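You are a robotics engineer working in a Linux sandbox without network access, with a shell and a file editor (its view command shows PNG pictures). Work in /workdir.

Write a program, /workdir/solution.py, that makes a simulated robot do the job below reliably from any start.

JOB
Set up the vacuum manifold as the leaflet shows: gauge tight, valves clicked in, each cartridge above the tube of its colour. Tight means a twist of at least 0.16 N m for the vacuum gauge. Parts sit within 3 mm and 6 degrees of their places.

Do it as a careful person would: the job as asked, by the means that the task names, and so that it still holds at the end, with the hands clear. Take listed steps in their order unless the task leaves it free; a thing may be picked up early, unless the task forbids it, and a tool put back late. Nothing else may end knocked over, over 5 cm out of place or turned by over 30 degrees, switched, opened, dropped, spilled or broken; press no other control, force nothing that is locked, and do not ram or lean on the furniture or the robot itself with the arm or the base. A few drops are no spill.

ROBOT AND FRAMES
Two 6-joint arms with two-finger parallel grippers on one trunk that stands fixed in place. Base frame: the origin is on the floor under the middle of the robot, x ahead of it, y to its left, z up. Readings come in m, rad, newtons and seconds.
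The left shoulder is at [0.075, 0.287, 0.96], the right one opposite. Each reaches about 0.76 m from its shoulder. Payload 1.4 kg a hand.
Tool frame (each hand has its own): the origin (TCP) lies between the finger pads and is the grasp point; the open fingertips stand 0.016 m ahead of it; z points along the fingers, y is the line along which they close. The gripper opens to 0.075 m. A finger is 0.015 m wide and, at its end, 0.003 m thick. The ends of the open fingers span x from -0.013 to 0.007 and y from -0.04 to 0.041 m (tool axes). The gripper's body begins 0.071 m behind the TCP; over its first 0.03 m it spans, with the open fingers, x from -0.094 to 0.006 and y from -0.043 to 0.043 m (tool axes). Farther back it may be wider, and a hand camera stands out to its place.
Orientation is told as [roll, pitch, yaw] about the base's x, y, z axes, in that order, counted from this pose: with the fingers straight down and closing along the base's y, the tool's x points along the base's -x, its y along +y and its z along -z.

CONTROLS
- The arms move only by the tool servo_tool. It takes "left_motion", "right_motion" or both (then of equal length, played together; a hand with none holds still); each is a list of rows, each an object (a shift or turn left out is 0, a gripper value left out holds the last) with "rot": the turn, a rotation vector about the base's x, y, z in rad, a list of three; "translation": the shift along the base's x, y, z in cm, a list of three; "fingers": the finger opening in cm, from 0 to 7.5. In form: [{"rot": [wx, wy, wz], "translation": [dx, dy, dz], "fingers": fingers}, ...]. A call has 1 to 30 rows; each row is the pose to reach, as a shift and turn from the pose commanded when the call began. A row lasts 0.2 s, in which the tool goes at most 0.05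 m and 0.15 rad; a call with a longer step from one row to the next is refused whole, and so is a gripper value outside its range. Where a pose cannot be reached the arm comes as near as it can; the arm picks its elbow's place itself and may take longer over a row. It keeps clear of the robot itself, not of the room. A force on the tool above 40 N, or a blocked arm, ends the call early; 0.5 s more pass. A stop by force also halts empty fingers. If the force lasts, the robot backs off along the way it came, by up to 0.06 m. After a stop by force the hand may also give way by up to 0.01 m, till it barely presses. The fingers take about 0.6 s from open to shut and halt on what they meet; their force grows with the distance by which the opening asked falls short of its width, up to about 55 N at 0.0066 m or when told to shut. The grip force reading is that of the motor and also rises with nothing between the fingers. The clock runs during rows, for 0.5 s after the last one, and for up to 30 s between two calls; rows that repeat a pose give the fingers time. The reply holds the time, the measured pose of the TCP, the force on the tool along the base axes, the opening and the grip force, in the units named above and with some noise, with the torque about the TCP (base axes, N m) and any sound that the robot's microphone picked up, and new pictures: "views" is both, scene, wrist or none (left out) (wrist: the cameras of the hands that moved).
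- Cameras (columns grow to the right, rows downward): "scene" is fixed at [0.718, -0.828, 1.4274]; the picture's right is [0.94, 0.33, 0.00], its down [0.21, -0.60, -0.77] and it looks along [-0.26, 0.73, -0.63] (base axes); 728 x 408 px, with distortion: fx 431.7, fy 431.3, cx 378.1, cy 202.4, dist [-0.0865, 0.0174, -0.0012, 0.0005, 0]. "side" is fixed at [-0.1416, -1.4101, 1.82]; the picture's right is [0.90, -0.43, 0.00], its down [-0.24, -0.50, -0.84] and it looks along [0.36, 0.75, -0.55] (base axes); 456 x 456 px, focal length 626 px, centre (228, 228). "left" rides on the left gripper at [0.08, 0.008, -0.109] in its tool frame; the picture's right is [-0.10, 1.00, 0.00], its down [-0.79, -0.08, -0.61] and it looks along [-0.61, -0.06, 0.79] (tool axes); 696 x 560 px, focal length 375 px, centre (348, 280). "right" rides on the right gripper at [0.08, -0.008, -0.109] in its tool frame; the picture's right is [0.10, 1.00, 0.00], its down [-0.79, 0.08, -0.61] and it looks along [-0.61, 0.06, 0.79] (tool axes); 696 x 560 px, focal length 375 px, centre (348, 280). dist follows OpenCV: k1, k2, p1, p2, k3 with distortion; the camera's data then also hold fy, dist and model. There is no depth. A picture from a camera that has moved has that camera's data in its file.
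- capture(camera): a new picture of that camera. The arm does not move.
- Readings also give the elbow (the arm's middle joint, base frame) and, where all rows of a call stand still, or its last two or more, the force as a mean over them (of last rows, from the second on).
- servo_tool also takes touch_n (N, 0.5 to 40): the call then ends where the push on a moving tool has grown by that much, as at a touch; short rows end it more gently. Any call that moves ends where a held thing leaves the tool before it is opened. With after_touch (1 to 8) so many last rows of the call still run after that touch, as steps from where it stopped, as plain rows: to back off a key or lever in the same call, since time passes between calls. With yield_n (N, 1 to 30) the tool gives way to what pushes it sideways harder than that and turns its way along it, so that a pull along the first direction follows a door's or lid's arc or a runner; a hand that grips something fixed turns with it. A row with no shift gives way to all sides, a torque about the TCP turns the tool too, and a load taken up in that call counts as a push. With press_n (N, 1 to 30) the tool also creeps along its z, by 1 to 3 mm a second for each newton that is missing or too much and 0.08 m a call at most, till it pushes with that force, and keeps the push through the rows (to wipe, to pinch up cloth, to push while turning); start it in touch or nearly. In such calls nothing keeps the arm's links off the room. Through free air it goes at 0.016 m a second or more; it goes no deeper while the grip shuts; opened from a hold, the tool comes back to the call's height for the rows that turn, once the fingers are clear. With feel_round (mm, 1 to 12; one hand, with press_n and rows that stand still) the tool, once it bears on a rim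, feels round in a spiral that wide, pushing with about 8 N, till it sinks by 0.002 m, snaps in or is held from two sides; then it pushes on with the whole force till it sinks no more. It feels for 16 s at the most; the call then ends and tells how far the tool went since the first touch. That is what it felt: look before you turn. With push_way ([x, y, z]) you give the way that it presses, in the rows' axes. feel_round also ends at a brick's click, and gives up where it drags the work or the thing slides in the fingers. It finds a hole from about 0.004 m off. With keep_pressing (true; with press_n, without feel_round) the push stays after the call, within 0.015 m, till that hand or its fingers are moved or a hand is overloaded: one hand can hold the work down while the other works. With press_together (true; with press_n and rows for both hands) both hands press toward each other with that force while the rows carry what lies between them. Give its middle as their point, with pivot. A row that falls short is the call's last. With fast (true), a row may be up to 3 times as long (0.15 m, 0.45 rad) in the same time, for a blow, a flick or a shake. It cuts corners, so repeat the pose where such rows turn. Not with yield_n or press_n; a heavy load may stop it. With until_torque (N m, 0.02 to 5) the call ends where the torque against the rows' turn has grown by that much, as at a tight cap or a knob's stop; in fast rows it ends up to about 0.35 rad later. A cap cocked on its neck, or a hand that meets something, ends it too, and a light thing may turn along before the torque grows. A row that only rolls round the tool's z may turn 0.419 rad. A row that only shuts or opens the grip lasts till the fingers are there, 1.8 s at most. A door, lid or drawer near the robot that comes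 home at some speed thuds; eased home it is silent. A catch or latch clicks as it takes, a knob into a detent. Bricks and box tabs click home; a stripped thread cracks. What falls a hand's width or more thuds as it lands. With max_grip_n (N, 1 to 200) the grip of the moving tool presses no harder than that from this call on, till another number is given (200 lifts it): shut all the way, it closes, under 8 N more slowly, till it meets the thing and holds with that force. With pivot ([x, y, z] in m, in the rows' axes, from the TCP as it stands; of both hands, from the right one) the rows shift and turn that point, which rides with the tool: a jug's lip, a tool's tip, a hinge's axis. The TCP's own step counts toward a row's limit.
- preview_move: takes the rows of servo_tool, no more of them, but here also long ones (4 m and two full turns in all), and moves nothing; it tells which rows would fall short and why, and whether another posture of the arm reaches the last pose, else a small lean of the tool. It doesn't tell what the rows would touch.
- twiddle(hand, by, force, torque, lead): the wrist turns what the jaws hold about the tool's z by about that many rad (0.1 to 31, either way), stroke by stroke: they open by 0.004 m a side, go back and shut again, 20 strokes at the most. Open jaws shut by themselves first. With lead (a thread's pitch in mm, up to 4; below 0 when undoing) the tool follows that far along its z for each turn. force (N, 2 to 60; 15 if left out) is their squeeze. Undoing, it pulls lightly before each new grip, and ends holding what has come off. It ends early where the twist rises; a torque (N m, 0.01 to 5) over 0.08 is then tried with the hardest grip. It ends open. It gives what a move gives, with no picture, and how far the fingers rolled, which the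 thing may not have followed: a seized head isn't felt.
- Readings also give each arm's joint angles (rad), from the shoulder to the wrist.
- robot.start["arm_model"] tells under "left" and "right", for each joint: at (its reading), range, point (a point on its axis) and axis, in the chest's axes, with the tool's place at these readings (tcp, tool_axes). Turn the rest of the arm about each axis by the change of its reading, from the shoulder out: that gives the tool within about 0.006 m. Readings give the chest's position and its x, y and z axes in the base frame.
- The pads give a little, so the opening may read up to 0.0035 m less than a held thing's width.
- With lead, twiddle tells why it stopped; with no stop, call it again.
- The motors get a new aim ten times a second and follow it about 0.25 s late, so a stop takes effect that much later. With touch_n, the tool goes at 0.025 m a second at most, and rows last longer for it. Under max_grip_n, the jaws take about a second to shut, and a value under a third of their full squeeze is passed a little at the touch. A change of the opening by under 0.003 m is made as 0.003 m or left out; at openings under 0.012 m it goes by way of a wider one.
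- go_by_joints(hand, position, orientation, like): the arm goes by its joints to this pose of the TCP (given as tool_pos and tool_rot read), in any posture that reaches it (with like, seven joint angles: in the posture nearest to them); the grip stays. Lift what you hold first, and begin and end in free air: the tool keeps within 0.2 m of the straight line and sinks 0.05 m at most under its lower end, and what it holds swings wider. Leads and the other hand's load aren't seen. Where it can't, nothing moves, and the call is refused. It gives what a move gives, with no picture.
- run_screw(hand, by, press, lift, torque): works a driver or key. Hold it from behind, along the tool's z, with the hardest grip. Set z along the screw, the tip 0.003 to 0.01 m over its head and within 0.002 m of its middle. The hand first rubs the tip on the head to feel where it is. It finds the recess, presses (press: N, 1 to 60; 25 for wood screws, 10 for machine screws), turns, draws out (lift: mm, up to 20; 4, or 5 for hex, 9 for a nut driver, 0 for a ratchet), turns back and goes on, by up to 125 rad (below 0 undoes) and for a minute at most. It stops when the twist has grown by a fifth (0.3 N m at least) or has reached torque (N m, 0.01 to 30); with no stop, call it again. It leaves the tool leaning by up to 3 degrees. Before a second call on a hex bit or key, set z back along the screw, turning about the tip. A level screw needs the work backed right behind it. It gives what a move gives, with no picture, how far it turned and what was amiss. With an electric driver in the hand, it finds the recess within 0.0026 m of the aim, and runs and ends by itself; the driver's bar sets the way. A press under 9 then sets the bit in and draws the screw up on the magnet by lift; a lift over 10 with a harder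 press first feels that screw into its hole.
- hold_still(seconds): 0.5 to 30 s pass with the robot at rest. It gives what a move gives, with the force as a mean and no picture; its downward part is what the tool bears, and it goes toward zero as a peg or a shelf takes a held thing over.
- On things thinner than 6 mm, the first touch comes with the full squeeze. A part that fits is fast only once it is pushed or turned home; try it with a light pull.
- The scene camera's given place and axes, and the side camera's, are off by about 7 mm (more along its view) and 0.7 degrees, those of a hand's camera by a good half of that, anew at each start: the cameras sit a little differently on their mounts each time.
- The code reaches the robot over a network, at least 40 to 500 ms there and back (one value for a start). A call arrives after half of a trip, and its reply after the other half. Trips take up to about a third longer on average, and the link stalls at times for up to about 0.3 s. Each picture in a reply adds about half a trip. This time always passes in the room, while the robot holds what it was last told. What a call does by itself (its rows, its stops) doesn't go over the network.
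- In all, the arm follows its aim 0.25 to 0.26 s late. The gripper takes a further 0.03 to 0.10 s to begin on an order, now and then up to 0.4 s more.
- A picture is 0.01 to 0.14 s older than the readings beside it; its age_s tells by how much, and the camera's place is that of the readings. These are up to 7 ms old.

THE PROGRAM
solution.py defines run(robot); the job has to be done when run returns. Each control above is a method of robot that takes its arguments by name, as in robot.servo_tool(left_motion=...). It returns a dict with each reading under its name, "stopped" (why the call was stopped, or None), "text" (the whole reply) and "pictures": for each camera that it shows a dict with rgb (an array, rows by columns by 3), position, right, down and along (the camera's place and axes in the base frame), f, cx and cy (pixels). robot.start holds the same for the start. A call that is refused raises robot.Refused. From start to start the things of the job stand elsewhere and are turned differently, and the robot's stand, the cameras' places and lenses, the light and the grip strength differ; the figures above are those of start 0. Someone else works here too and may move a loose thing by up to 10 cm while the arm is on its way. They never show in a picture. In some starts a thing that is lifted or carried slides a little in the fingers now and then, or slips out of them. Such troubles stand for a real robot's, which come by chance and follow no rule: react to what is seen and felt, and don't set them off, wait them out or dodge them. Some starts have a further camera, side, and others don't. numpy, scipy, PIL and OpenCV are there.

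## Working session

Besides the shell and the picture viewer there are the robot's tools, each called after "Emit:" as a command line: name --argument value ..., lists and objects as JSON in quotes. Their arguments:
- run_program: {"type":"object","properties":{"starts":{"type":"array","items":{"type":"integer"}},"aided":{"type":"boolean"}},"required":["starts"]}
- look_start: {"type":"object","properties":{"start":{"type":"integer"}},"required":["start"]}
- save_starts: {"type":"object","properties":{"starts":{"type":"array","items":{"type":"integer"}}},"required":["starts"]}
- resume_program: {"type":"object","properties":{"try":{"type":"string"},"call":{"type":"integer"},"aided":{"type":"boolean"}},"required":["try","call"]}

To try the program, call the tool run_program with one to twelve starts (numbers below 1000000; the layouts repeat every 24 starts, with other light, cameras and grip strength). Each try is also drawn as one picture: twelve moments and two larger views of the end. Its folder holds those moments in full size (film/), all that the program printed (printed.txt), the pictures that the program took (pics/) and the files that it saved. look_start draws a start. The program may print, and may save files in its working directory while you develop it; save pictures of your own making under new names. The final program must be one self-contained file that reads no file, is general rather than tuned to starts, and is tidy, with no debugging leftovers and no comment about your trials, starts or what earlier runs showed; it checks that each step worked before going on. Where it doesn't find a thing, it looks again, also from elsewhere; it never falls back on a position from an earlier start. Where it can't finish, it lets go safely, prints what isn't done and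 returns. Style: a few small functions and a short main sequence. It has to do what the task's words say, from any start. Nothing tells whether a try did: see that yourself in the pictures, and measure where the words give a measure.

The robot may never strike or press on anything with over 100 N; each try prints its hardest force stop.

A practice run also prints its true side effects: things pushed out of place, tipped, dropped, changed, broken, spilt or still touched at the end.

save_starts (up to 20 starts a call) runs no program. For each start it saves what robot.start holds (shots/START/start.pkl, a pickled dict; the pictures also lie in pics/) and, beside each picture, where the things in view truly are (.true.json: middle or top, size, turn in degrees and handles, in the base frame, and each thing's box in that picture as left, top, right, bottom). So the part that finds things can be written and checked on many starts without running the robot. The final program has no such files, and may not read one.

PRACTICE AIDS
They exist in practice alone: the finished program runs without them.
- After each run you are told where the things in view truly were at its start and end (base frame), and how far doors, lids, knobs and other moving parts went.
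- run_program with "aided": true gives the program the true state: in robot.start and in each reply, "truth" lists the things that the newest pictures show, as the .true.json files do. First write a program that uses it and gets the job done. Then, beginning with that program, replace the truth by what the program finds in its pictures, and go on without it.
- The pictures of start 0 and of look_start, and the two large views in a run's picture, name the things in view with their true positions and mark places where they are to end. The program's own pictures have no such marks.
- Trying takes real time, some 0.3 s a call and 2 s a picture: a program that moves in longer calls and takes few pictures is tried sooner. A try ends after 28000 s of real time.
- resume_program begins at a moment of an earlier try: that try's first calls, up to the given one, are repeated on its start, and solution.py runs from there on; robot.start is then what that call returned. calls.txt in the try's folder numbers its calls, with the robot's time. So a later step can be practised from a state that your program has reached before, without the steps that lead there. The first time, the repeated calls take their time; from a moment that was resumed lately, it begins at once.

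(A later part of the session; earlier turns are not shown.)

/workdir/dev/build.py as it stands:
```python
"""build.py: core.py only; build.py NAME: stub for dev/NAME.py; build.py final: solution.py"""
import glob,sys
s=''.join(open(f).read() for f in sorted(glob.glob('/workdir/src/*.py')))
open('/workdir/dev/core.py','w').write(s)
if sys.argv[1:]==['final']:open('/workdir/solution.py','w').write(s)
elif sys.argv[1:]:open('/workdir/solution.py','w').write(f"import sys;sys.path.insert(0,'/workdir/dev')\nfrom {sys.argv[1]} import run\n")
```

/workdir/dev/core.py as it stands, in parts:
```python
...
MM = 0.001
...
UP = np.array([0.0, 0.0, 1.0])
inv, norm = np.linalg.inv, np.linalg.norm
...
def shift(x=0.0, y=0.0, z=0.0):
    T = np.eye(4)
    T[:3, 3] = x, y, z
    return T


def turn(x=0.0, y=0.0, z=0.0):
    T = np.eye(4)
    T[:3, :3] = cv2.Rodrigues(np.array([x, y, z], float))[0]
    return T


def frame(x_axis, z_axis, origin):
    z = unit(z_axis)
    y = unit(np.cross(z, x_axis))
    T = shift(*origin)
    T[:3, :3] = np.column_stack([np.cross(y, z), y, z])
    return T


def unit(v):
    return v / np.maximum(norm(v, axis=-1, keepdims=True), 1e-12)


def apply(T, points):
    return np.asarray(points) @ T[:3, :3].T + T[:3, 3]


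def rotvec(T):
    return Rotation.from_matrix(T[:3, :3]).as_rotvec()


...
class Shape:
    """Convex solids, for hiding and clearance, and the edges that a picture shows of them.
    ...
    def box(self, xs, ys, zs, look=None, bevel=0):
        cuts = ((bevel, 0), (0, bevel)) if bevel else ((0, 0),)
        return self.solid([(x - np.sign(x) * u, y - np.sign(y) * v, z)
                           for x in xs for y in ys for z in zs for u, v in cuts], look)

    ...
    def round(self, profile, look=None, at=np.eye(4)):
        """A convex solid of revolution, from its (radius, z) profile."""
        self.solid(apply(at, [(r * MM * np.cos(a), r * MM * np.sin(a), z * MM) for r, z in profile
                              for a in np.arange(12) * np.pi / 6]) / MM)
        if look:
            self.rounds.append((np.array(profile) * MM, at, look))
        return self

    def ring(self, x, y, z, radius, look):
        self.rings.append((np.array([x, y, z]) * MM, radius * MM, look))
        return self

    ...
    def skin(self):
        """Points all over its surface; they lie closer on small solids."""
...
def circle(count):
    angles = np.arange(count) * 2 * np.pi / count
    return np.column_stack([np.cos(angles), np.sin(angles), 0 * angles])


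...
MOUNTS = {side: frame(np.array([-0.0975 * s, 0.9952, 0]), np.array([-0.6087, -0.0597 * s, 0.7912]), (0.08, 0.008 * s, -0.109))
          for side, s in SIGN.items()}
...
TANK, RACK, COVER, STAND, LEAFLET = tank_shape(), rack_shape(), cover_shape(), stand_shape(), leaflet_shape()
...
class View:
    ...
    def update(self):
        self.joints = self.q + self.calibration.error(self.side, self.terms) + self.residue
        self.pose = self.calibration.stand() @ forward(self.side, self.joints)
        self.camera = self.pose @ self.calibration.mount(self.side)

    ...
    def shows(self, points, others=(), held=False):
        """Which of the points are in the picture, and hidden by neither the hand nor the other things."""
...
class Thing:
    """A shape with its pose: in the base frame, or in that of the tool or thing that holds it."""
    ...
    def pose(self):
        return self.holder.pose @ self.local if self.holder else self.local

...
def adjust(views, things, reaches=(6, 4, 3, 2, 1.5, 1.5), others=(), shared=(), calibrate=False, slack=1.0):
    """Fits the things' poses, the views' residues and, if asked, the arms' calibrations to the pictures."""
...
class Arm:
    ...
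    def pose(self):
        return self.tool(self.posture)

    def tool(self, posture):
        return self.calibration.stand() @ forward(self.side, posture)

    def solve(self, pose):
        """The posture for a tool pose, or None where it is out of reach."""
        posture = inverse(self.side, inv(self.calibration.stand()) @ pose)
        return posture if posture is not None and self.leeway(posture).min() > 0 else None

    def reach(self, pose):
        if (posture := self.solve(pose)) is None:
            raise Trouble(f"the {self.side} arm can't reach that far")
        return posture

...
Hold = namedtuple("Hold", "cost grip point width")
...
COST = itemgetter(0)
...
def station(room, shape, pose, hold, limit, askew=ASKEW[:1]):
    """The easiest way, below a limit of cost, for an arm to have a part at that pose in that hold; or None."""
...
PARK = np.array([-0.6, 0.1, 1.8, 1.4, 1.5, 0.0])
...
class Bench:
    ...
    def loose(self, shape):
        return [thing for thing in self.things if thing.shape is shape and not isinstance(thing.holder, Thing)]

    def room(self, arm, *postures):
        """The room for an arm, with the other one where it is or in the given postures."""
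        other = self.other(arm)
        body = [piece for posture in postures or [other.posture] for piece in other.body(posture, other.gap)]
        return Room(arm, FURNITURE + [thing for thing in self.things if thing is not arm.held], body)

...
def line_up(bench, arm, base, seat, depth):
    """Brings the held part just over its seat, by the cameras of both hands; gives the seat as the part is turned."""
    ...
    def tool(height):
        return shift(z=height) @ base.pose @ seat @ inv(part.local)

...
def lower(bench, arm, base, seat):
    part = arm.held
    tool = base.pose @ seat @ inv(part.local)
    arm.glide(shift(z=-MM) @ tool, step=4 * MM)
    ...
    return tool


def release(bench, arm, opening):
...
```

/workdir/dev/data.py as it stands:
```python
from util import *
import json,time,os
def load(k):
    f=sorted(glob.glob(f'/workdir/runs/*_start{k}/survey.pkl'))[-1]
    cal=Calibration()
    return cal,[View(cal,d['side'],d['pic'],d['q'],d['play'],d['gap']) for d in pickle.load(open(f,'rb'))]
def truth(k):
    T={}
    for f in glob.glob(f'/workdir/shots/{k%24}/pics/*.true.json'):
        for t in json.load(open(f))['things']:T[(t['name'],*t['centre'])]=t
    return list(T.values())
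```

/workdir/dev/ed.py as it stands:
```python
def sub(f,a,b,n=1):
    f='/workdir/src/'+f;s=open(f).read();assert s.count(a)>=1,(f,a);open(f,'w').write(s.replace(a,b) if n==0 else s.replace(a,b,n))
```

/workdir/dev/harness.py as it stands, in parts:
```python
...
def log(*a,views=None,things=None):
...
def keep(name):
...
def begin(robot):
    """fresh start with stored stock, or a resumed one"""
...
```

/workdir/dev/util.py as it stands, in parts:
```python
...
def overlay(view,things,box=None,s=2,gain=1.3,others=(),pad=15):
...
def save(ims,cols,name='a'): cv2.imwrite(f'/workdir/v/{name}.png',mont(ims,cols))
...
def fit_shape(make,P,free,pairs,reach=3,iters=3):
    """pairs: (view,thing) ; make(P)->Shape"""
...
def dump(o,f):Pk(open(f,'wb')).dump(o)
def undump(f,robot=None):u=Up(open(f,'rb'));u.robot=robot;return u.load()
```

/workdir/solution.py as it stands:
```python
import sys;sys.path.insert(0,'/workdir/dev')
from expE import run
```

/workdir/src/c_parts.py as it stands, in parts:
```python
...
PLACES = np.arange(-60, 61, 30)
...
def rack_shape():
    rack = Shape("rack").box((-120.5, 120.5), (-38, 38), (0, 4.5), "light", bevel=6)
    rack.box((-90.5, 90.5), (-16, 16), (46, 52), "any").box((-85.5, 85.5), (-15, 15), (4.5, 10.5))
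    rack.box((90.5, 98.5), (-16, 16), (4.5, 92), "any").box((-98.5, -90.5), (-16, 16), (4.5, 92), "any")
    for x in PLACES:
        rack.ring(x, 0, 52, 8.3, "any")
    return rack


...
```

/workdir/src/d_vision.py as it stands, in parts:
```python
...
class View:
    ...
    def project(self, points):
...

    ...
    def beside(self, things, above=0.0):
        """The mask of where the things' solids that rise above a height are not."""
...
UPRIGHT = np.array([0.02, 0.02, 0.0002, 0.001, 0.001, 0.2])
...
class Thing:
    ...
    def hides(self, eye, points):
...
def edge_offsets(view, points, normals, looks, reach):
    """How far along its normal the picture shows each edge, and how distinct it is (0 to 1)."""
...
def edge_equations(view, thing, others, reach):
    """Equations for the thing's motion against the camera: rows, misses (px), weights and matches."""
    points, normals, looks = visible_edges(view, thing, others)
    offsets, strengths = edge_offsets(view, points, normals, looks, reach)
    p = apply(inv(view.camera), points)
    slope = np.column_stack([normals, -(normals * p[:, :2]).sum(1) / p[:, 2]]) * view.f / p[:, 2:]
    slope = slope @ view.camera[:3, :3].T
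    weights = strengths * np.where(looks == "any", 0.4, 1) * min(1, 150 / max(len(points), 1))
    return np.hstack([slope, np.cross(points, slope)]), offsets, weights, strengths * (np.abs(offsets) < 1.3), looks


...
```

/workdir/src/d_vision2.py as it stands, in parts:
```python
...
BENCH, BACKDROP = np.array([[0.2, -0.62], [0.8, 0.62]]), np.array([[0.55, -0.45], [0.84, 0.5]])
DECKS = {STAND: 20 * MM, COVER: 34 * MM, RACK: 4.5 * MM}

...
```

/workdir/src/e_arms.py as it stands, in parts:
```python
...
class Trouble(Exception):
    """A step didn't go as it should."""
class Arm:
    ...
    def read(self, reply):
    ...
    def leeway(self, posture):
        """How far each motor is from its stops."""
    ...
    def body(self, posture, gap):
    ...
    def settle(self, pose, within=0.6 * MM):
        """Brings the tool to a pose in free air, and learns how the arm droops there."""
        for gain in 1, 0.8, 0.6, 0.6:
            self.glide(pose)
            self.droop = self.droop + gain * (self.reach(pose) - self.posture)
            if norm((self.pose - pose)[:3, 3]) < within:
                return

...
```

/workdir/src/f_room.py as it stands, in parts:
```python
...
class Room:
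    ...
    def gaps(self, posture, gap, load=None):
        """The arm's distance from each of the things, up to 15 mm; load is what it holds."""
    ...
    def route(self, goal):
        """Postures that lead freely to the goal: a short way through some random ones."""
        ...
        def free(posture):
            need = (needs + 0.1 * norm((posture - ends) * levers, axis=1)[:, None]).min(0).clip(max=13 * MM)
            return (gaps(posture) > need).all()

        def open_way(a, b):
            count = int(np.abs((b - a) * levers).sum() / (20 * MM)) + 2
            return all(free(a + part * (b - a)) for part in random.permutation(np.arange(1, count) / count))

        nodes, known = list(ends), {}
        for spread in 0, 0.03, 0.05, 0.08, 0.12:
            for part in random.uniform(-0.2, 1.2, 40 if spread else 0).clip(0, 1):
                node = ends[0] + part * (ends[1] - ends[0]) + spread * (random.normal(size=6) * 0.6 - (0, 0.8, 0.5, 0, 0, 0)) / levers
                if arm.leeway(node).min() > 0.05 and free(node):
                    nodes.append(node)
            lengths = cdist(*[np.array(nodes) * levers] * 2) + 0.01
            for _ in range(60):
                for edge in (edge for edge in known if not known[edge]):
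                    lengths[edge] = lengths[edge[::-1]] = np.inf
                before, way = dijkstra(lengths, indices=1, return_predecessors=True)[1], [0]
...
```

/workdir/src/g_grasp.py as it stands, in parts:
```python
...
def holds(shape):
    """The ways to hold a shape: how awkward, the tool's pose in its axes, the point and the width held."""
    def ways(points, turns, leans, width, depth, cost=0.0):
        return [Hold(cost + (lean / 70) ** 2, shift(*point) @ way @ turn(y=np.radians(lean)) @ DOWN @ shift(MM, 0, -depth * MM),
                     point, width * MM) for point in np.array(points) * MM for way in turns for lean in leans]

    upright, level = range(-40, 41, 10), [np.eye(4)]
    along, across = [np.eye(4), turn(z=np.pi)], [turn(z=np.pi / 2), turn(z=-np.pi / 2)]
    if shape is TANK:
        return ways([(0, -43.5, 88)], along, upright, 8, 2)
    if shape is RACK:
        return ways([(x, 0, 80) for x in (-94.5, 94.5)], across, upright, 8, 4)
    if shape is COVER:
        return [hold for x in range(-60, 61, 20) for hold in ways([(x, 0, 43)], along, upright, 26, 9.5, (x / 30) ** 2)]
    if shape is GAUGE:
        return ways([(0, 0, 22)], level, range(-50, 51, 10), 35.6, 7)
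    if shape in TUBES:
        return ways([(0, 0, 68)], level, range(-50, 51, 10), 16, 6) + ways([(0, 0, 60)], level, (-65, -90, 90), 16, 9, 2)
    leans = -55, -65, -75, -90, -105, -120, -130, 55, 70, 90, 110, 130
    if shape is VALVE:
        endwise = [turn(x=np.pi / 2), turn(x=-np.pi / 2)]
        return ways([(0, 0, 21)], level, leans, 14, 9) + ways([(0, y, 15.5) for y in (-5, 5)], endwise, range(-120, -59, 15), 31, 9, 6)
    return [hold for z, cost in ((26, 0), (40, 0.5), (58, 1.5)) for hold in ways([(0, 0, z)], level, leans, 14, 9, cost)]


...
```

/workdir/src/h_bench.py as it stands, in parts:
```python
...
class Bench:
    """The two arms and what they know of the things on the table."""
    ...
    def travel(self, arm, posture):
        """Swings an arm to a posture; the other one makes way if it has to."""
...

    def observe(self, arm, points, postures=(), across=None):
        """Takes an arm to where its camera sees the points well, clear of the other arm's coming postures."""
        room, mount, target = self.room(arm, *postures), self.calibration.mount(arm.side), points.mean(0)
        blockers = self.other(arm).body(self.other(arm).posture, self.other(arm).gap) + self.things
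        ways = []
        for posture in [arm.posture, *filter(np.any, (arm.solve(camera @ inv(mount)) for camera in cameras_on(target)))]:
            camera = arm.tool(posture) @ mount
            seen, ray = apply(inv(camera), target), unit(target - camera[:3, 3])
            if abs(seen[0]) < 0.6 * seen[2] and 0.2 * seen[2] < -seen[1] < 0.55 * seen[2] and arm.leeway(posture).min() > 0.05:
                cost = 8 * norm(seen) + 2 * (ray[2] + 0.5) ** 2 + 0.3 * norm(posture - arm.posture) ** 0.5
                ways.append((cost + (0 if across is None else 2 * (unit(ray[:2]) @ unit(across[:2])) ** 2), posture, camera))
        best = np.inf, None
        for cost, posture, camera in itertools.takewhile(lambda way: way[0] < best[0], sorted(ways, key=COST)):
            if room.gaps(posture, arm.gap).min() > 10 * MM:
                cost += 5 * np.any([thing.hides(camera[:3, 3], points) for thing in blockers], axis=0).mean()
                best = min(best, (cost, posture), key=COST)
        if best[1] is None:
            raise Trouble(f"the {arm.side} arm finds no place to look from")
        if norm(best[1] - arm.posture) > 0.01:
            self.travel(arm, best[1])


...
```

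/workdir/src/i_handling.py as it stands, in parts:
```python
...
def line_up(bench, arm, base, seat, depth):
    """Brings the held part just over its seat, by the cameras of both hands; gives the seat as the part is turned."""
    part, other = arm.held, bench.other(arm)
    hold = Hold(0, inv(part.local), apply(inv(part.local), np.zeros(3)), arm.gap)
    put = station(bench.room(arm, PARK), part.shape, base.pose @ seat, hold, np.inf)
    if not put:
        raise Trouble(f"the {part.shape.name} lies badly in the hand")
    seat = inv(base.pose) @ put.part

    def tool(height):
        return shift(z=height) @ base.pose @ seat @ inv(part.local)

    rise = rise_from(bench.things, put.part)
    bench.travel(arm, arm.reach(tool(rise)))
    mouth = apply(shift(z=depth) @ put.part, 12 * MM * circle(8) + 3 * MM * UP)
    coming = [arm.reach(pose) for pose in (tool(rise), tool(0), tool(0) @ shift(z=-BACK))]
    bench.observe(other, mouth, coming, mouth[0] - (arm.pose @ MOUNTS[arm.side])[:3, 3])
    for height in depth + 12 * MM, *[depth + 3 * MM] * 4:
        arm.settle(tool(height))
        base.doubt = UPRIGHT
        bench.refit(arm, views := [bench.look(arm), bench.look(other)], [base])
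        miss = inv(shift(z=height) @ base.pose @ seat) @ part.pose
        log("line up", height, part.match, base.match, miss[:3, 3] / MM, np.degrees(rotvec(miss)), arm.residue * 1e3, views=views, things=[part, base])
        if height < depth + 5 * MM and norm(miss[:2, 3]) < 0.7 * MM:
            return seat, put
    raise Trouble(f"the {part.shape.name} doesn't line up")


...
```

Emit:
run_program --starts '[10]' --aided true

```text
start 10: the program crashed; ended at 18 s after 9 calls; force stops 0; side effects: vm rack is still touched; picture: runs/019_start10/film.png
truly, at the start (base frame, m): collection rack middle [0.381, 0.114, 0.786], turned -96.0 degrees; manifold cover middle [0.537, 0.405, 0.765], turned -93.0 degrees; collection tube middle [0.495, -0.24, 0.783], turned -90.0 degrees; sorbent cartridge middle [0.61, -0.104, 0.748], turned -25.0 degrees; collection tube middle [0.495, -0.12, 0.783], turned -90.0 degrees; sorbent cartridge middle [0.366, -0.142, 0.748], turned -41.0 degrees; collection tube middle [0.495, -0.28, 0.783], turned -90.0 degrees; sorbent cartridge middle [0.632, -0.178, 0.748], turned 13.0 degrees; collection tube middle [0.495, -0.16, 0.783], turned -90.0 degrees; sorbent cartridge middle [0.404, -0.049, 0.748], turned -45.0 degrees; collection tube middle [0.495, -0.2, 0.783], turned -90.0 degrees; sorbent cartridge middle [0.404, -0.356, 0.748], turned 0.0 degrees; vacuum gauge middle [0.397, 0.381, 0.755], turned -71.0 degrees; flow valve middle [0.496, -0.331, 0.747], turned 158.0 degrees; flow valve middle [0.637, 0.086, 0.747], turned -24.0 degrees; flow valve middle [0.593, -0.364, 0.747], turned 9.0 degrees
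truly, at the end (base frame, m): collection rack middle [0.371, 0.118, 0.802], turned -96.0 degrees; manifold cover middle [0.537, 0.405, 0.765], turned -93.0 degrees; collection tube middle [0.495, -0.24, 0.783], turned -90.0 degrees; sorbent cartridge middle [0.61, -0.104, 0.748], turned -25.0 degrees; collection tube middle [0.495, -0.12, 0.783], turned -90.0 degrees; sorbent cartridge middle [0.366, -0.142, 0.748], turned -41.0 degrees; collection tube middle [0.495, -0.28, 0.783], turned -90.0 degrees; sorbent cartridge middle [0.632, -0.178, 0.748], turned 13.0 degrees; collection tube middle [0.495, -0.16, 0.783], turned -90.0 degrees; sorbent cartridge middle [0.404, -0.049, 0.748], turned -45.0 degrees; collection tube middle [0.495, -0.2, 0.783], turned -90.0 degrees; sorbent cartridge middle [0.404, -0.356, 0.748], turned 0.0 degrees; vacuum gauge middle [0.397, 0.381, 0.755], turned -71.0 degrees; flow valve middle [0.496, -0.331, 0.747], turned 158.0 degrees; flow valve middle [0.637, 0.086, 0.747], turned -24.0 degrees; flow valve middle [0.593, -0.364, 0.747], turned 9.0 degrees
Traceback (most recent call last):
  File "/workdir/dev/core.py", line 1131, in travel
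    way = self.room(arm).route(posture)
  File "/workdir/dev/core.py", line 970, in route
    raise Trouble(f"the {arm.side} arm finds no free way")
core.Trouble: the left arm finds no free way

During handling of the above exception, another exception occurred:

Traceback (most recent call last):
  File "/workdir/dev/expE.py", line 7, in run
    s,put=line_up(b,arm,tank,seat,.098);keep('lined')
          ~~~~~~~^^^^^^^^^^^^^^^^^^^^^^
  File "/workdir/dev/core.py", line 1252, in line_up
    bench.travel(arm, arm.reach(tool(rise)))
    ~~~~~~~~~~~~^^^^^^^^^^^^^^^^^^^^^^^^^^^^
  File "/workdir/dev/core.py", line 1134, in travel
    way = self.room(arm).route(posture)
  File "/workdir/dev/core.py", line 970, in route
    raise Trouble(f"the {arm.side} arm finds no free way")
core.Trouble: the left arm finds no free way
```

```bash
cd /workdir; d=$(ls -d runs/* | tail -1); ls $d; cat $d/log.txt
```

```text
calls.txt
ck0008.pkl
film
film.png
log.txt
pics
printed.txt
solution.py
[0 0s 0s] plan 0.376 left [0.09 0.   0.08]
[3 6s 8s] spot rack 0.583 652 [-0.78  0.13  0.01] [ 0.   -0.   -0.23]
[6 12s 16s] grip 9.6 [0.84 0.86 0.61]
[8 15s 22s] in hand 9.6 0.758 631 [ 0.66 -0.42  1.04] [ 0.31 -0.28  0.19]
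[8 15s 22s] CHECKPOINT held
```

```bash
cd /workdir; python3 - <<'E'
import sys;sys.path.insert(0,'/workdir/dev')
from ed import sub
sub('f_room.py','''        nodes, known = list(ends), {}
        for spread in 0, 0.03, 0.05, 0.08, 0.12:
''','''        lifted = (arm.solve(shift(z=height) @ arm.tool(end)) for end in ends for height in (0.03, 0.06, 0.09, 0.12, 0.16))
        nodes, known = [*ends, *(node for node in lifted if node is not None and free(node))], {}
        for spread in 0, 0.03, 0.05, 0.08, 0.12:
''')
E
python3 dev/build.py expE; cat > dev/expE.py <<'E'
from harness import *
def run(robot):
    b=begin(robot);L,R=b.arms
    tank,rack=b.loose(TANK)[0],b.loose(RACK)[0];seat=shift(z=.011)
    arm=L
    s,put=line_up(b,arm,tank,seat,.098);keep('lined')
    lower(b,arm,tank,s);release(b,arm,put.opening);keep('done')
E
cd dev; cat > t6.py <<'E'
from harness import *
b,n=undump('../runs/019_start10/ck0008.pkl');arm=b.arms[0];tank=b.loose(TANK)[0];part=arm.held
print(b.room(arm).gaps(arm.posture,arm.gap,part)*1e3)
goal=arm.reach(shift(z=.113)@tank.pose@shift(z=.011)@turn(z=np.pi)@inv(part.local)) if 0 else None
hold = Hold(0, inv(part.local), apply(inv(part.local), np.zeros(3)), arm.gap)
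put = station(b.room(arm, PARK), part.shape, tank.pose @ shift(z=.011), hold, np.inf);goal=arm.reach(shift(z=.113)@put.tool)
print(arm.posture,goal,b.room(arm).gaps(goal,arm.gap,part)*1e3)
t=time.time();print(b.room(arm).route(goal),time.time()-t)
E
python3 t6.py
```

```text
[15. 15. 15. 15. 15. 15. 15. 15. 15. 15. 15. 15. 15. 15. 15. 15. 15. 15. 15. 15. 15. 15. 15. 15. 15. 15. 15. 15.]
[0.3103 0.1864 2.2622 0.2143 1.6566 0.1463] [0.2781 0.4893 1.3998 0.7566 1.6953 0.2218] [15. 15. 15. 15. 15. 15. 15. 15. 15. 15. 15. 15. 15. 15. 15. 15. 15. 15. 15. 15. 15. 15. 15. 15. 15. 15. 15. 15.]
[array([0.309 , 0.0106, 1.9385, 0.7137, 1.656 , 0.1452]), array([0.2781, 0.4893, 1.3998, 0.7566, 1.6953, 0.2218])] 0.07695460319519043
```

Emit:
resume_program --try "019_start10" --call 8 --aided true

```text
start 10: the program crashed; ended at 80 s after 27 calls; force stops 0; side effects: vm rack is still touched; picture: runs/020_start10/film.png
truly, at the start (base frame, m): collection rack middle [0.381, 0.114, 0.786], turned -96.0 degrees; manifold cover middle [0.537, 0.405, 0.765], turned -93.0 degrees; collection tube middle [0.495, -0.24, 0.783], turned -90.0 degrees; sorbent cartridge middle [0.61, -0.104, 0.748], turned -25.0 degrees; collection tube middle [0.495, -0.12, 0.783], turned -90.0 degrees; sorbent cartridge middle [0.366, -0.142, 0.748], turned -41.0 degrees; collection tube middle [0.495, -0.28, 0.783], turned -90.0 degrees; sorbent cartridge middle [0.632, -0.178, 0.748], turned 13.0 degrees; collection tube middle [0.495, -0.16, 0.783], turned -90.0 degrees; sorbent cartridge middle [0.404, -0.049, 0.748], turned -45.0 degrees; collection tube middle [0.495, -0.2, 0.783], turned -90.0 degrees; sorbent cartridge middle [0.404, -0.356, 0.748], turned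 0.0 degrees; vacuum gauge middle [0.397, 0.381, 0.755], turned -71.0 degrees; flow valve middle [0.496, -0.331, 0.747], turned 158.0 degrees; flow valve middle [0.637, 0.086, 0.747], turned -24.0 degrees; flow valve middle [0.593, -0.364, 0.747], turned 9.0 degrees
truly, at the end (base frame, m): collection rack middle [0.511, 0.099, 0.9], turned -88.0 degrees; manifold cover middle [0.537, 0.405, 0.765], turned -93.0 degrees; collection tube middle [0.495, -0.24, 0.783], turned -90.0 degrees; sorbent cartridge middle [0.61, -0.104, 0.748], turned -25.0 degrees; collection tube middle [0.495, -0.12, 0.783], turned -90.0 degrees; sorbent cartridge middle [0.366, -0.142, 0.748], turned -41.0 degrees; collection tube middle [0.495, -0.28, 0.783], turned -90.0 degrees; sorbent cartridge middle [0.632, -0.178, 0.748], turned 13.0 degrees; collection tube middle [0.495, -0.16, 0.783], turned -90.0 degrees; sorbent cartridge middle [0.404, -0.049, 0.748], turned -45.0 degrees; collection tube middle [0.495, -0.2, 0.783], turned -90.0 degrees; sorbent cartridge middle [0.404, -0.356, 0.748], turned 0.0 degrees; vacuum gauge middle [0.397, 0.381, 0.755], turned -71.0 degrees; flow valve middle [0.496, -0.331, 0.747], turned 158.0 degrees; flow valve middle [0.637, 0.086, 0.747], turned -24.0 degrees; flow valve middle [0.593, -0.364, 0.747], turned 9.0 degrees
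from /workdir/runs/019_start10/ck0008.pkl
Traceback (most recent call last):
  File "/workdir/dev/expE.py", line 6, in run
    s,put=line_up(b,arm,tank,seat,.098);keep('lined')
          ~~~~~~~^^^^^^^^^^^^^^^^^^^^^^
  File "/workdir/dev/core.py", line 1265, in line_up
    raise Trouble(f"the {part.shape.name} doesn't line up")
core.Trouble: the rack doesn't line up
```

```bash
cd /workdir; d=$(ls -d runs/* | tail -1); ls $d; cat $d/log.txt
```

```text
calls.txt
film
film.png
log.txt
o0016.jpg
o0019.jpg
o0025.jpg
o0029.jpg
o0035.jpg
pics
printed.txt
solution.py
[16 39s 69s] line up 0.11 0.66 0.659 [ 0.59 -4.16  0.56] [-2.92 -0.56  0.01] [ 0.64 -0.27  0.62  1.27  0.91 -1.1 ]
[19 44s 81s] line up 0.101 0.706 0.327 [ 0.29  2.96 -1.93] [ 0.7  -0.07 -0.49] [ 0.52  0.17  1.29  0.95 -0.51  0.41]
[25 58s 107s] line up 0.101 0.654 0.241 [-1.99  3.    1.16] [-0.89 -0.12 -1.05] [ 1.27  1.13  1.39  0.6  -0.01  0.63]
[29 66s 122s] line up 0.101 0.597 0.315 [ 0.41 -0.91 -1.22] [ 1.3  -0.1  -0.75] [-0.41 -1.17  0.35  1.3   0.77 -2.17]
[35 79s 144s] line up 0.101 0.608 0.258 [ 1.15 -0.63  1.07] [-0.17 -0.17  0.53] [-0.27 -1.41  0.23  1.13  1.   -0.76]
```

```bash
cd /workdir/runs/020_start10; python3 -c "
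import cv2,numpy as np
a=[cv2.imread(f) for f in ('o0016.jpg','o0019.jpg')];w=max(i.shape[1] for i in a)
cv2.imwrite('/workdir/v/a.png',np.vstack([np.pad(i,((0,0),(0,w-i.shape[1]),(0,0))) for i in a]))"; cat calls.txt | tail -28 | tr '\n' ' '
```

```text
8 15.1 s servo_tool 9 17.9 s servo_tool 10 26.4 s servo_tool 11 29.1 s servo_tool 12 31.8 s servo_tool 13 34.6 s servo_tool 14 37.3 s servo_tool 15 38.2 s servo_tool 16 39.2 s servo_tool 17 42.7 s servo_tool 18 43.6 s servo_tool 19 44.6 s servo_tool 20 48.1 s servo_tool 21 50.8 s servo_tool 22 53.5 s servo_tool 23 56.2 s servo_tool 24 57.1 s servo_tool 25 58.2 s servo_tool 26 61.5 s servo_tool 27 64.2 s servo_tool 28 65.1 s servo_tool 29 66.2 s servo_tool 30 69.4 s servo_tool 31 72.2 s servo_tool 32 74.9 s servo_tool 33 77.6 s servo_tool 34 78.5 s servo_tool 35 79.5 s servo_tool 
```

View /workdir/v/a.png

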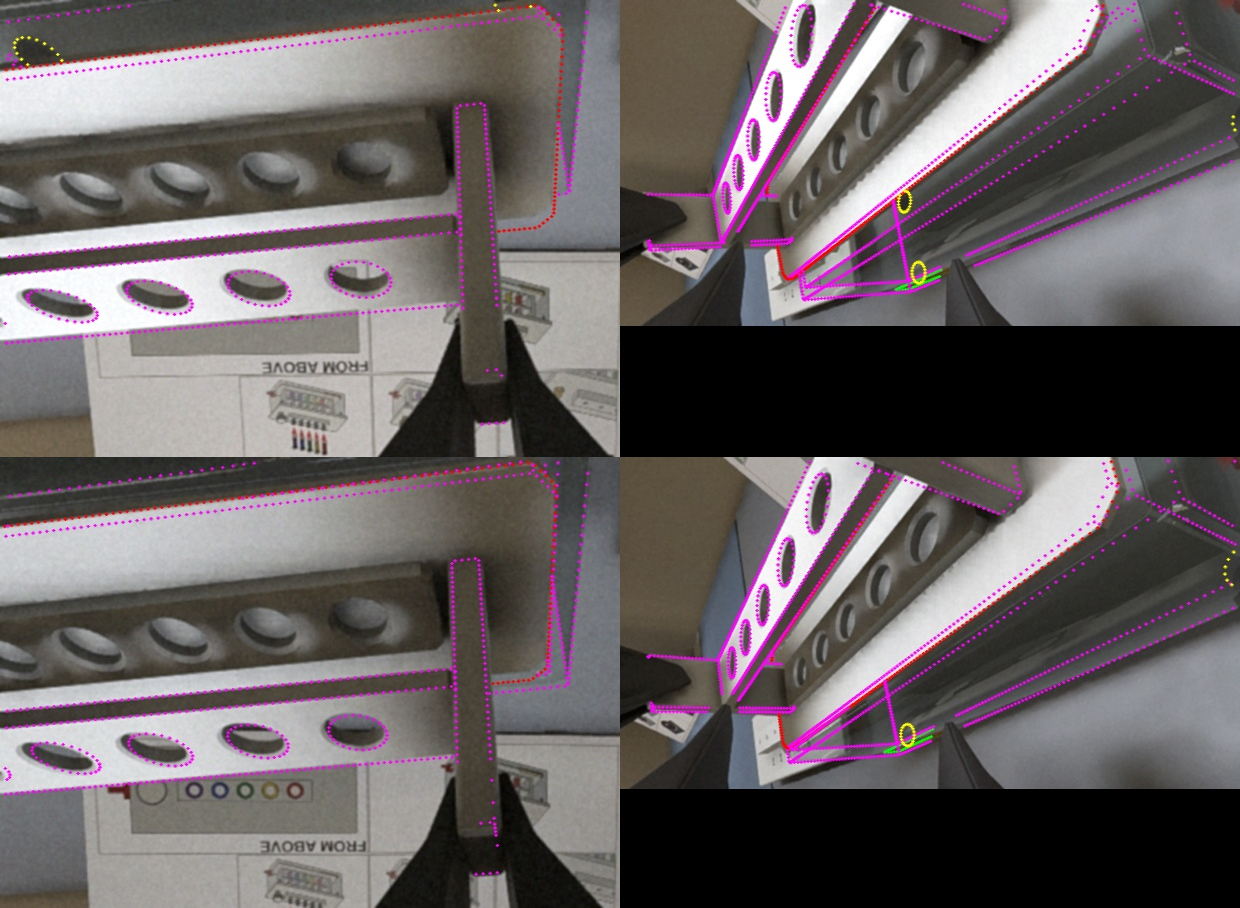

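```bash
cd /workdir; python3 - <<'E'
import sys;sys.path.insert(0,'/workdir/dev')
from ed import sub
s=open('/workdir/src/h_bench.py').read()
s=s[:s.index('    def observe')]+'''    def observe(self, arm, points, postures=(), across=None, but=()):
        """Takes an arm to where its camera sees the points well, clear of the other arm's coming postures."""
        room, mount, other = self.room(arm, *postures), self.calibration.mount(arm.side), self.other(arm)
        blockers = other.body(other.posture, other.gap) + [thing for thing in self.things if thing not in but]
        postures = [arm.posture] + [arm.solve(camera @ inv(mount)) for camera in cameras_on(points.mean(0))]
        ways, best = [], (np.inf, None)
        for posture in (posture for posture in postures if posture is not None and arm.leeway(posture).min() > 0.05):
            camera = arm.tool(posture) @ mount
            (x, y, z), ray = apply(inv(camera), points).T, unit(points.mean(0) - camera[:3, 3])
            framed = (np.abs(x) < 0.8 * z) & (0.15 * z < -y) & (-y < 0.65 * z)
            cost = 8 * abs(z.mean()) + 8 * (1 - framed.mean()) + 2 * (ray[2] + 0.5) ** 2 + 0.4 * norm(posture - arm.posture) ** 0.25
            ways.append((cost + (0 if across is None else 2 * (unit(ray[:2]) @ unit(across[:2])) ** 2), posture, camera))
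        for cost, posture, camera in itertools.takewhile(lambda way: way[0] < best[0], sorted(ways, key=COST)):
            if room.gaps(posture, arm.gap).min() > 10 * MM:
                cost += 5 * np.any([thing.hides(camera[:3, 3], points) for thing in blockers], axis=0).mean()
                best = min(best, (cost, posture), key=COST)
        if best[1] is None:
            raise Trouble(f"the {arm.side} arm finds no place to look from")
        if norm(best[1] - arm.posture) > 0.01:
            self.travel(arm, best[1])


def cameras_on(target):
    """Camera poses all round a point, which have it in the clear part of their picture."""
    random = np.random.default_rng(1)
    for bearing, dip, roll, distance in random.uniform((0, 0.15, 0, 0.17), (2 * np.pi, 1.3, 2 * np.pi, 0.45), (4000, 4)):
        ray = np.array([np.cos(bearing) * np.cos(dip), np.sin(bearing) * np.cos(dip), -np.sin(dip)])
        yield frame(UP, ray, target - distance * ray) @ turn(z=roll) @ turn(x=-0.36)
'''
open('/workdir/src/h_bench.py','w').write(s)
sub('i_handling.py','''    mouth = apply(shift(z=depth) @ put.part, 12 * MM * circle(8) + 3 * MM * UP)
''','''    foot = part.shape.skin[part.shape.skin[:, 2] < 30 * MM]
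    mouth = np.vstack([apply(shift(z=height) @ put.part, foot[::1 + len(foot) // 20]) for height in (0, depth)])
''')
sub('i_handling.py','mouth[0] - (arm.pose @ MOUNTS[arm.side])[:3, 3])','mouth.mean(0) - (arm.pose @ MOUNTS[arm.side])[:3, 3], (part, base))')
sub('i_handling.py','''        base.doubt = UPRIGHT
''','''        base.doubt = KNOWN
''')
sub('i_handling.py','*[depth + 3 * MM] * 4','*[depth + 3 * MM] * 2')
sub('i_handling.py','norm(miss[:2, 3]) < 0.7 * MM','norm(miss[:2, 3]) < 5.7 * MM')
sub('d_vision.py','LOOSE =','KNOWN = np.array([0.001, 0.001, 0.0002, 0.001, 0.001, 0.004])\nLOOSE =')
sub('e_arms.py','''            self.droop = self.droop + gain''','''            log("  settle", (self.pose - pose)[:3, 3] / MM)
            self.droop = self.droop + gain''')
E
cat >> dev/harness.py <<'E'
_refit=Bench.refit
def refit(b,arm,views,things,*a,**k):
    if CUR.get('record',1):dump((b,arm,views,things,CUR['robot'].last.get('truth')),'fit%04d.pkl'%CUR['robot'].n)
    return _refit(b,arm,views,things,*a,**k)
Bench.refit=refit
E
python3 dev/build.py expE
```

```text
(no output)
```

Emit:
resume_program --try "019_start10" --call 8 --aided true

```text
start 10: the program ran to its end; ended at 64 s after 19 calls; force stops 0; side effects: none; picture: runs/021_start10/film.png
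truly, at the start (base frame, m): collection rack middle [0.381, 0.114, 0.786], turned -96.0 degrees; manifold cover middle [0.537, 0.405, 0.765], turned -93.0 degrees; collection tube middle [0.495, -0.24, 0.783], turned -90.0 degrees; sorbent cartridge middle [0.61, -0.104, 0.748], turned -25.0 degrees; collection tube middle [0.495, -0.12, 0.783], turned -90.0 degrees; sorbent cartridge middle [0.366, -0.142, 0.748], turned -41.0 degrees; collection tube middle [0.495, -0.28, 0.783], turned -90.0 degrees; sorbent cartridge middle [0.632, -0.178, 0.748], turned 13.0 degrees; collection tube middle [0.495, -0.16, 0.783], turned -90.0 degrees; sorbent cartridge middle [0.404, -0.049, 0.748], turned -45.0 degrees; collection tube middle [0.495, -0.2, 0.783], turned -90.0 degrees; sorbent cartridge middle [0.404, -0.356, 0.748], turned 0.0 degrees; vacuum gauge middle [0.397, 0.381, 0.755], turned -71.0 degrees; flow valve middle [0.496, -0.331, 0.747], turned 158.0 degrees; flow valve middle [0.637, 0.086, 0.747], turned -24.0 degrees; flow valve middle [0.593, -0.364, 0.747], turned 9.0 degrees
truly, at the end (base frame, m): collection rack middle [0.511, 0.087, 0.845], turned -90.0 degrees; manifold cover middle [0.537, 0.405, 0.765], turned -93.0 degrees; collection tube middle [0.495, -0.24, 0.783], turned -90.0 degrees; sorbent cartridge middle [0.61, -0.104, 0.748], turned -25.0 degrees; collection tube middle [0.495, -0.12, 0.783], turned -90.0 degrees; sorbent cartridge middle [0.366, -0.142, 0.748], turned -41.0 degrees; collection tube middle [0.495, -0.28, 0.783], turned -90.0 degrees; sorbent cartridge middle [0.632, -0.178, 0.748], turned 13.0 degrees; collection tube middle [0.495, -0.16, 0.783], turned -90.0 degrees; sorbent cartridge middle [0.404,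 -0.049, 0.748], turned -45.0 degrees; collection tube middle [0.495, -0.2, 0.783], turned -90.0 degrees; sorbent cartridge middle [0.404, -0.356, 0.748], turned 0.0 degrees; vacuum gauge middle [0.397, 0.381, 0.755], turned -71.0 degrees; flow valve middle [0.496, -0.331, 0.747], turned 158.0 degrees; flow valve middle [0.637, 0.086, 0.747], turned -24.0 degrees; flow valve middle [0.593, -0.364, 0.747], turned 9.0 degrees
from /workdir/runs/019_start10/ck0008.pkl
```

```bash
cd /workdir; cat > dev/last.sh <<'E'
cd /workdir; d=$(ls -d runs/* | tail -1); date; echo $d; cat $d/log.txt | tail -${1:-60}
E
cat > dev/stack.py <<'E'
import cv2,numpy as np,sys,glob
d=sorted(glob.glob('/workdir/runs/%s*'%sys.argv[1]))[-1]
fs=[f'{d}/o{int(n):04d}.jpg' for n in sys.argv[2:]] or sorted(glob.glob(d+'/o*.jpg'))[-2:]
a=[cv2.imread(f) for f in fs];w=max(i.shape[1] for i in a)
cv2.imwrite('/workdir/v/a.png',np.vstack([np.pad(i,((0,0),(0,w-i.shape[1]),(0,0))) for i in a]))
E
sh dev/last.sh; python3 dev/stack.py 021
```

```text
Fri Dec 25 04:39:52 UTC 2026
runs/021_start10
[11 25s 19s]   settle [-4.68  5.69 -7.68]
[12 28s 23s]   settle [-0.43  0.03 -0.73]
[13 31s 27s]   settle [-0.64 -1.1  -0.11]
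[14 34s 30s]   settle [-0.09  0.6   0.37]
[16 36s 35s] line up 0.11 0.63 0.648 [ 2.7  -3.46 -1.48] [-1.52 -0.58  0.43] [-0.67 -0.47  0.64  0.95  1.37 -2.46]
[17 39s 41s]   settle [ 1.16  0.11 -0.19]
[18 42s 46s]   settle [-0.6   2.68  0.18]
[19 44s 50s]   settle [-0.08 -1.9  -0.31]
[20 47s 53s]   settle [-0.34 -0.59 -0.39]
[22 49s 58s] line up 0.101 0.656 0.268 [ 0.25  1.56 -3.14] [ 0.42 -0.27  0.19] [-1.17  2.31  2.91  1.85  1.18 -0.39]
[22 49s 58s] CHECKPOINT lined
[24 58s 75s] lowered [  9.35 -14.73  40.66]
[27 63s 83s] CHECKPOINT done
```

View /workdir/v/a.png

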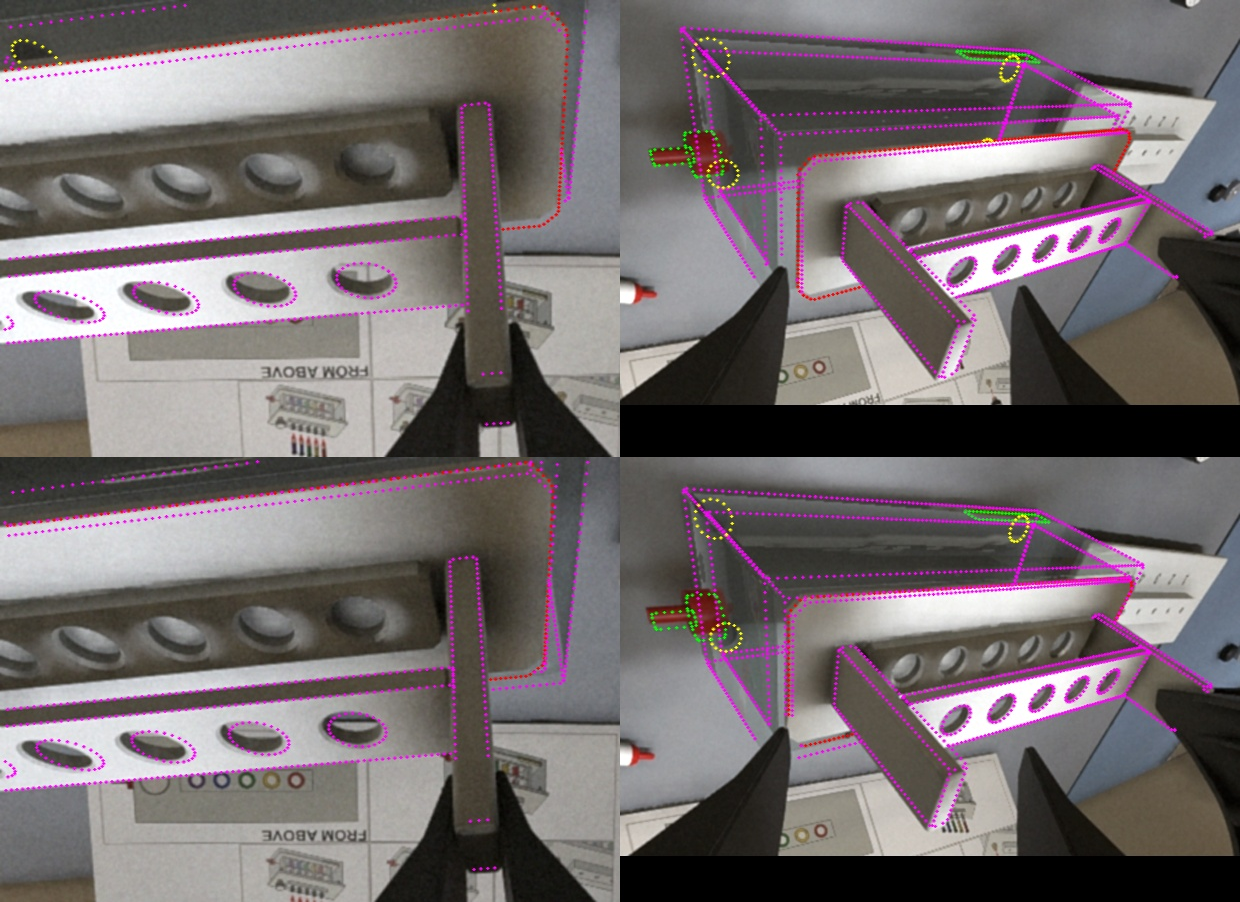

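```bash
cd /workdir/dev; cat > geo8.py <<'E'
from harness import *
b,arm,views,things,tr=undump('../runs/021_start10/fit0016.pkl');rack=arm.held
def make(P):
    g=P.get
    r = Shape("rack").box((-g('L'), g('L')), (-g('W'), g('W')), (0, g('t')), "light", bevel=g('bv'))
    r.box((-g('a'), g('a')), (-g('w'), g('w')), (g('z0'), g('z1')), "any").box((-g('bl'), g('bl')), (-g('bw'), g('bw')), (g('t'), g('bz')),"any")
    r.box((g('a'), g('b')), (-g('pw'), g('pw')), (g('t'), g('H')), "any").box((-g('b'), -g('a')), (-g('pw'), g('pw')), (g('t'), g('H')), "any")
    for x in range(-2,3):r.ring(x*g('p'), 0, g('z1'), g('r'), "any").ring(x*g('p'),0,g('bz'),g('r2'),"any")
    return r
P=dict(L=120.5,W=38,t=4.5,bv=6,a=90.5,b=99,w=16,pw=16,z0=46,z1=52,bl=85.5,bw=15,bz=10.5,H=92,p=30,r=8.3,r2=8.3)
pairs=[]
b2,arm2,views2,_,_=undump('../runs/021_start10/fit0022.pkl')
cal,V=load(10);cal.values=b.calibration.values
for v in V:v.update()
_,B=undump('x10.pkl')
ts=[(v,Thing(RACK,a.pose@a.held.local,LOOSE)) for a,vs in ((arm,views),(arm2,views2)) for v in vs]
ts+=[(v,Thing(RACK,B[1].pose,LOOSE)) for v in sorted(V,key=lambda v:-v.shows(apply(B[1].pose,RACK.skin[::20])).mean()**3/norm(v.camera[:3,3]-B[1].centre))[:5]]
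for it in range(8):
    for v,t in ts:t.shape=make(P);adjust([v],[t],(8,5,3,2) if it==0 else (3,2,1.5),slack=.01)
    fit_shape(make,P,[k for k in P if k not in('L',)],ts,reach=3 if it<4 else 2,iters=1)
save([overlay(v,[t],s=640) for v,t in ts[:4]],2)
E
OMP_NUM_THREADS=1 python3 geo8.py | tail -3
```

```text
{'W': 38.15, 't': 3.24, 'bv': 5.76, 'a': 90.16, 'b': 99.9, 'w': 16.15, 'pw': 15.59, 'z0': 46.24, 'z1': 52.0, 'bl': 84.9, 'bw': 14.85, 'bz': 9.87, 'H': 92.66, 'p': 29.99, 'r': 8.29, 'r2': 8.85} med 0.4 6790
{'W': 38.15, 't': 3.23, 'bv': 5.77, 'a': 90.17, 'b': 99.91, 'w': 16.13, 'pw': 15.6, 'z0': 46.21, 'z1': 51.98, 'bl': 84.88, 'bw': 14.83, 'bz': 9.83, 'H': 92.63, 'p': 30.0, 'r': 8.28, 'r2': 8.96} med 0.4 6789
{'W': 38.16, 't': 3.22, 'bv': 5.79, 'a': 90.18, 'b': 99.92, 'w': 16.11, 'pw': 15.6, 'z0': 46.19, 'z1': 51.96, 'bl': 84.87, 'bw': 14.82, 'bz': 9.79, 'H': 92.56, 'p': 30.02, 'r': 8.29, 'r2': 9.1} med 0.4 6782
```

View /workdir/v/a.png

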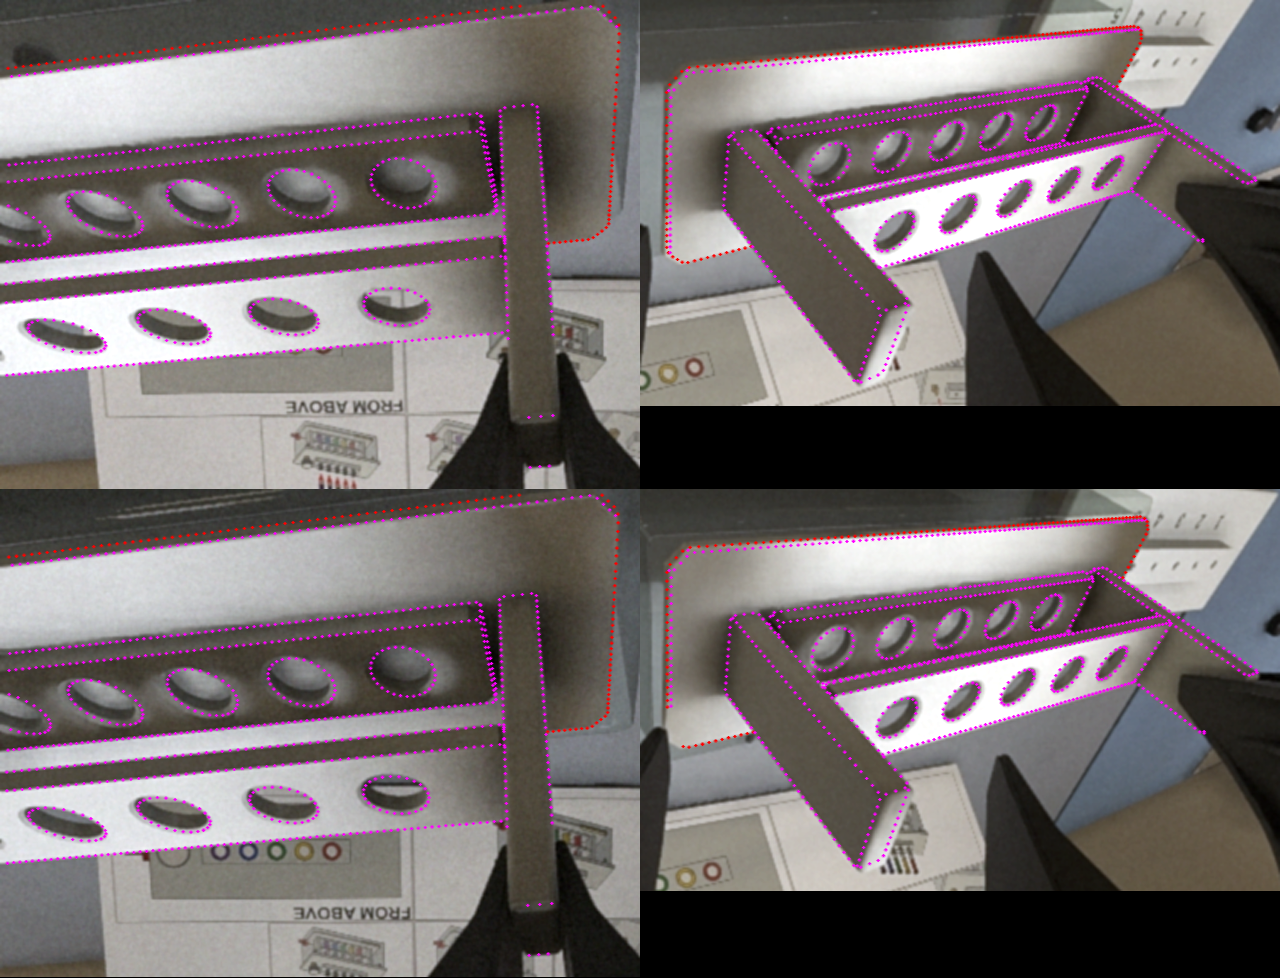

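```bash
cd /workdir/dev; python3 - <<'E'
from ed import sub
sub('c_parts.py','''(0, 4.5), "light", bevel=6)
    rack.box((-90.5, 90.5), (-16, 16), (46, 52), "any").box((-85.5, 85.5), (-15, 15), (4.5, 10.5))
    rack.box((90.5, 98.5), (-16, 16), (4.5, 92), "any").box((-98.5, -90.5), (-16, 16), (4.5, 92), "any")
    for x in PLACES:
        rack.ring(x, 0, 52, 8.3, "any")''','''(0, 3.6), "light", bevel=6)
    rack.box((-90, 90), (-16, 16), (46, 52), "any").box((-85, 85), (-15, 15), (3.6, 10), "any")
    rack.box((90, 100), (-16, 16), (3.6, 92), "any").box((-100, -90), (-16, 16), (3.6, 92), "any")
    for x in PLACES:
        rack.ring(x, 0, 52, 8.3, "any")''')
sub('d_vision2.py','RACK: 4.5 * MM','RACK: 4 * MM')
sub('g_grasp.py','(-94.5, 94.5)], across, upright, 8, 4)','(-95, 95)], across, upright, 10, 4)')
sub('d_vision.py','''    offsets, strengths = edge_offsets(view, points, normals, looks, reach)
    p =''','''    if thing.shape.clear:
        apart = cv2.erode(view.beside(others), None, iterations=int(reach) + 3)
        keep = (looks != "any") | (apart[tuple(view.project(points).astype(int).T[::-1])] > 0)
        points, normals, looks = points[keep], normals[keep], looks[keep]
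    offsets, strengths = edge_offsets(view, points, normals, looks, reach)
    p =''')
E
python3 build.py expE; cat > refit.py <<'E'
from harness import *
CUR['record']=0;ims=[]
for f in sys.argv[1:]:
    r,n=f.split(':');b,arm,views,things,tr=undump(glob.glob(f'../runs/{r}_*/fit{int(n):04d}.pkl')[0]);p0=[t.pose for t in things];h=arm.held;l0=h.local if h else 0
    t0=time.time();b.refit(arm,views,things)
    for t,p in zip(things,p0):print(t.shape.name,round(t.match,2),t.seen,(t.pose-p)[:3,3]*1e3,np.degrees(rotvec(t.pose@inv(p))),t.pose[:3,3])
    if h:print('held',round(h.match,2),(h.local-l0)[:3,3]*1e3,np.degrees(rotvec(h.local@inv(l0))),'centre',h.centre,[x['centre'] for x in tr or [] if norm(x['centre']-h.centre)<.012],'rel',apply(inv(things[0].pose),h.pose[:3,3])*1e3 if things else '')
    print([(v.residue*1e3).round(1) for v in views],'%.1fs'%(time.time()-t0))
    if h:h.holder=views[0]
    ims+=[overlay(v,things+[h]*bool(h),s=620,others=b.things,pad=25) for v in views]
save(ims,2)
E
OMP_NUM_THREADS=1 python3 refit.py 021:16 021:22
```

```text
tank 0.63 760 [-0.4368  0.1055 -0.0033] [-0.0016 -0.0032 -0.0606] [0.508  0.0859 0.7397]
held 0.59 [-0.2015  0.5487  0.5642] [-0.654  -0.2173 -0.0947] centre [0.5095 0.0879 0.9063] [] rel [ -2.3741   1.6608 120.6088]
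[array([-1.9,  1.4, -0.3, -1.1,  2.4, -0.4]), array([-0.2, -1.6, -0.5,  0.6,  0.1, -0.6])] 0.5s
tank 0.63 744 [-0.4404 -0.0143 -0.0153] [ 0.0018 -0.0063 -0.0308] [0.5078 0.0855 0.7396]
held 0.58 [ 2.2502 -0.1647 -2.7026] [-0.0986  1.4774 -0.0247] centre [0.5067 0.0848 0.8988] [] rel [  0.6656  -1.9509 113.175 ]
[array([-1. ,  0.3, -0.7, -0.7,  1.8, -1. ]), array([ 0. , -1.5, -0.7,  0.7,  0.4, -0.4])] 0.5s
```

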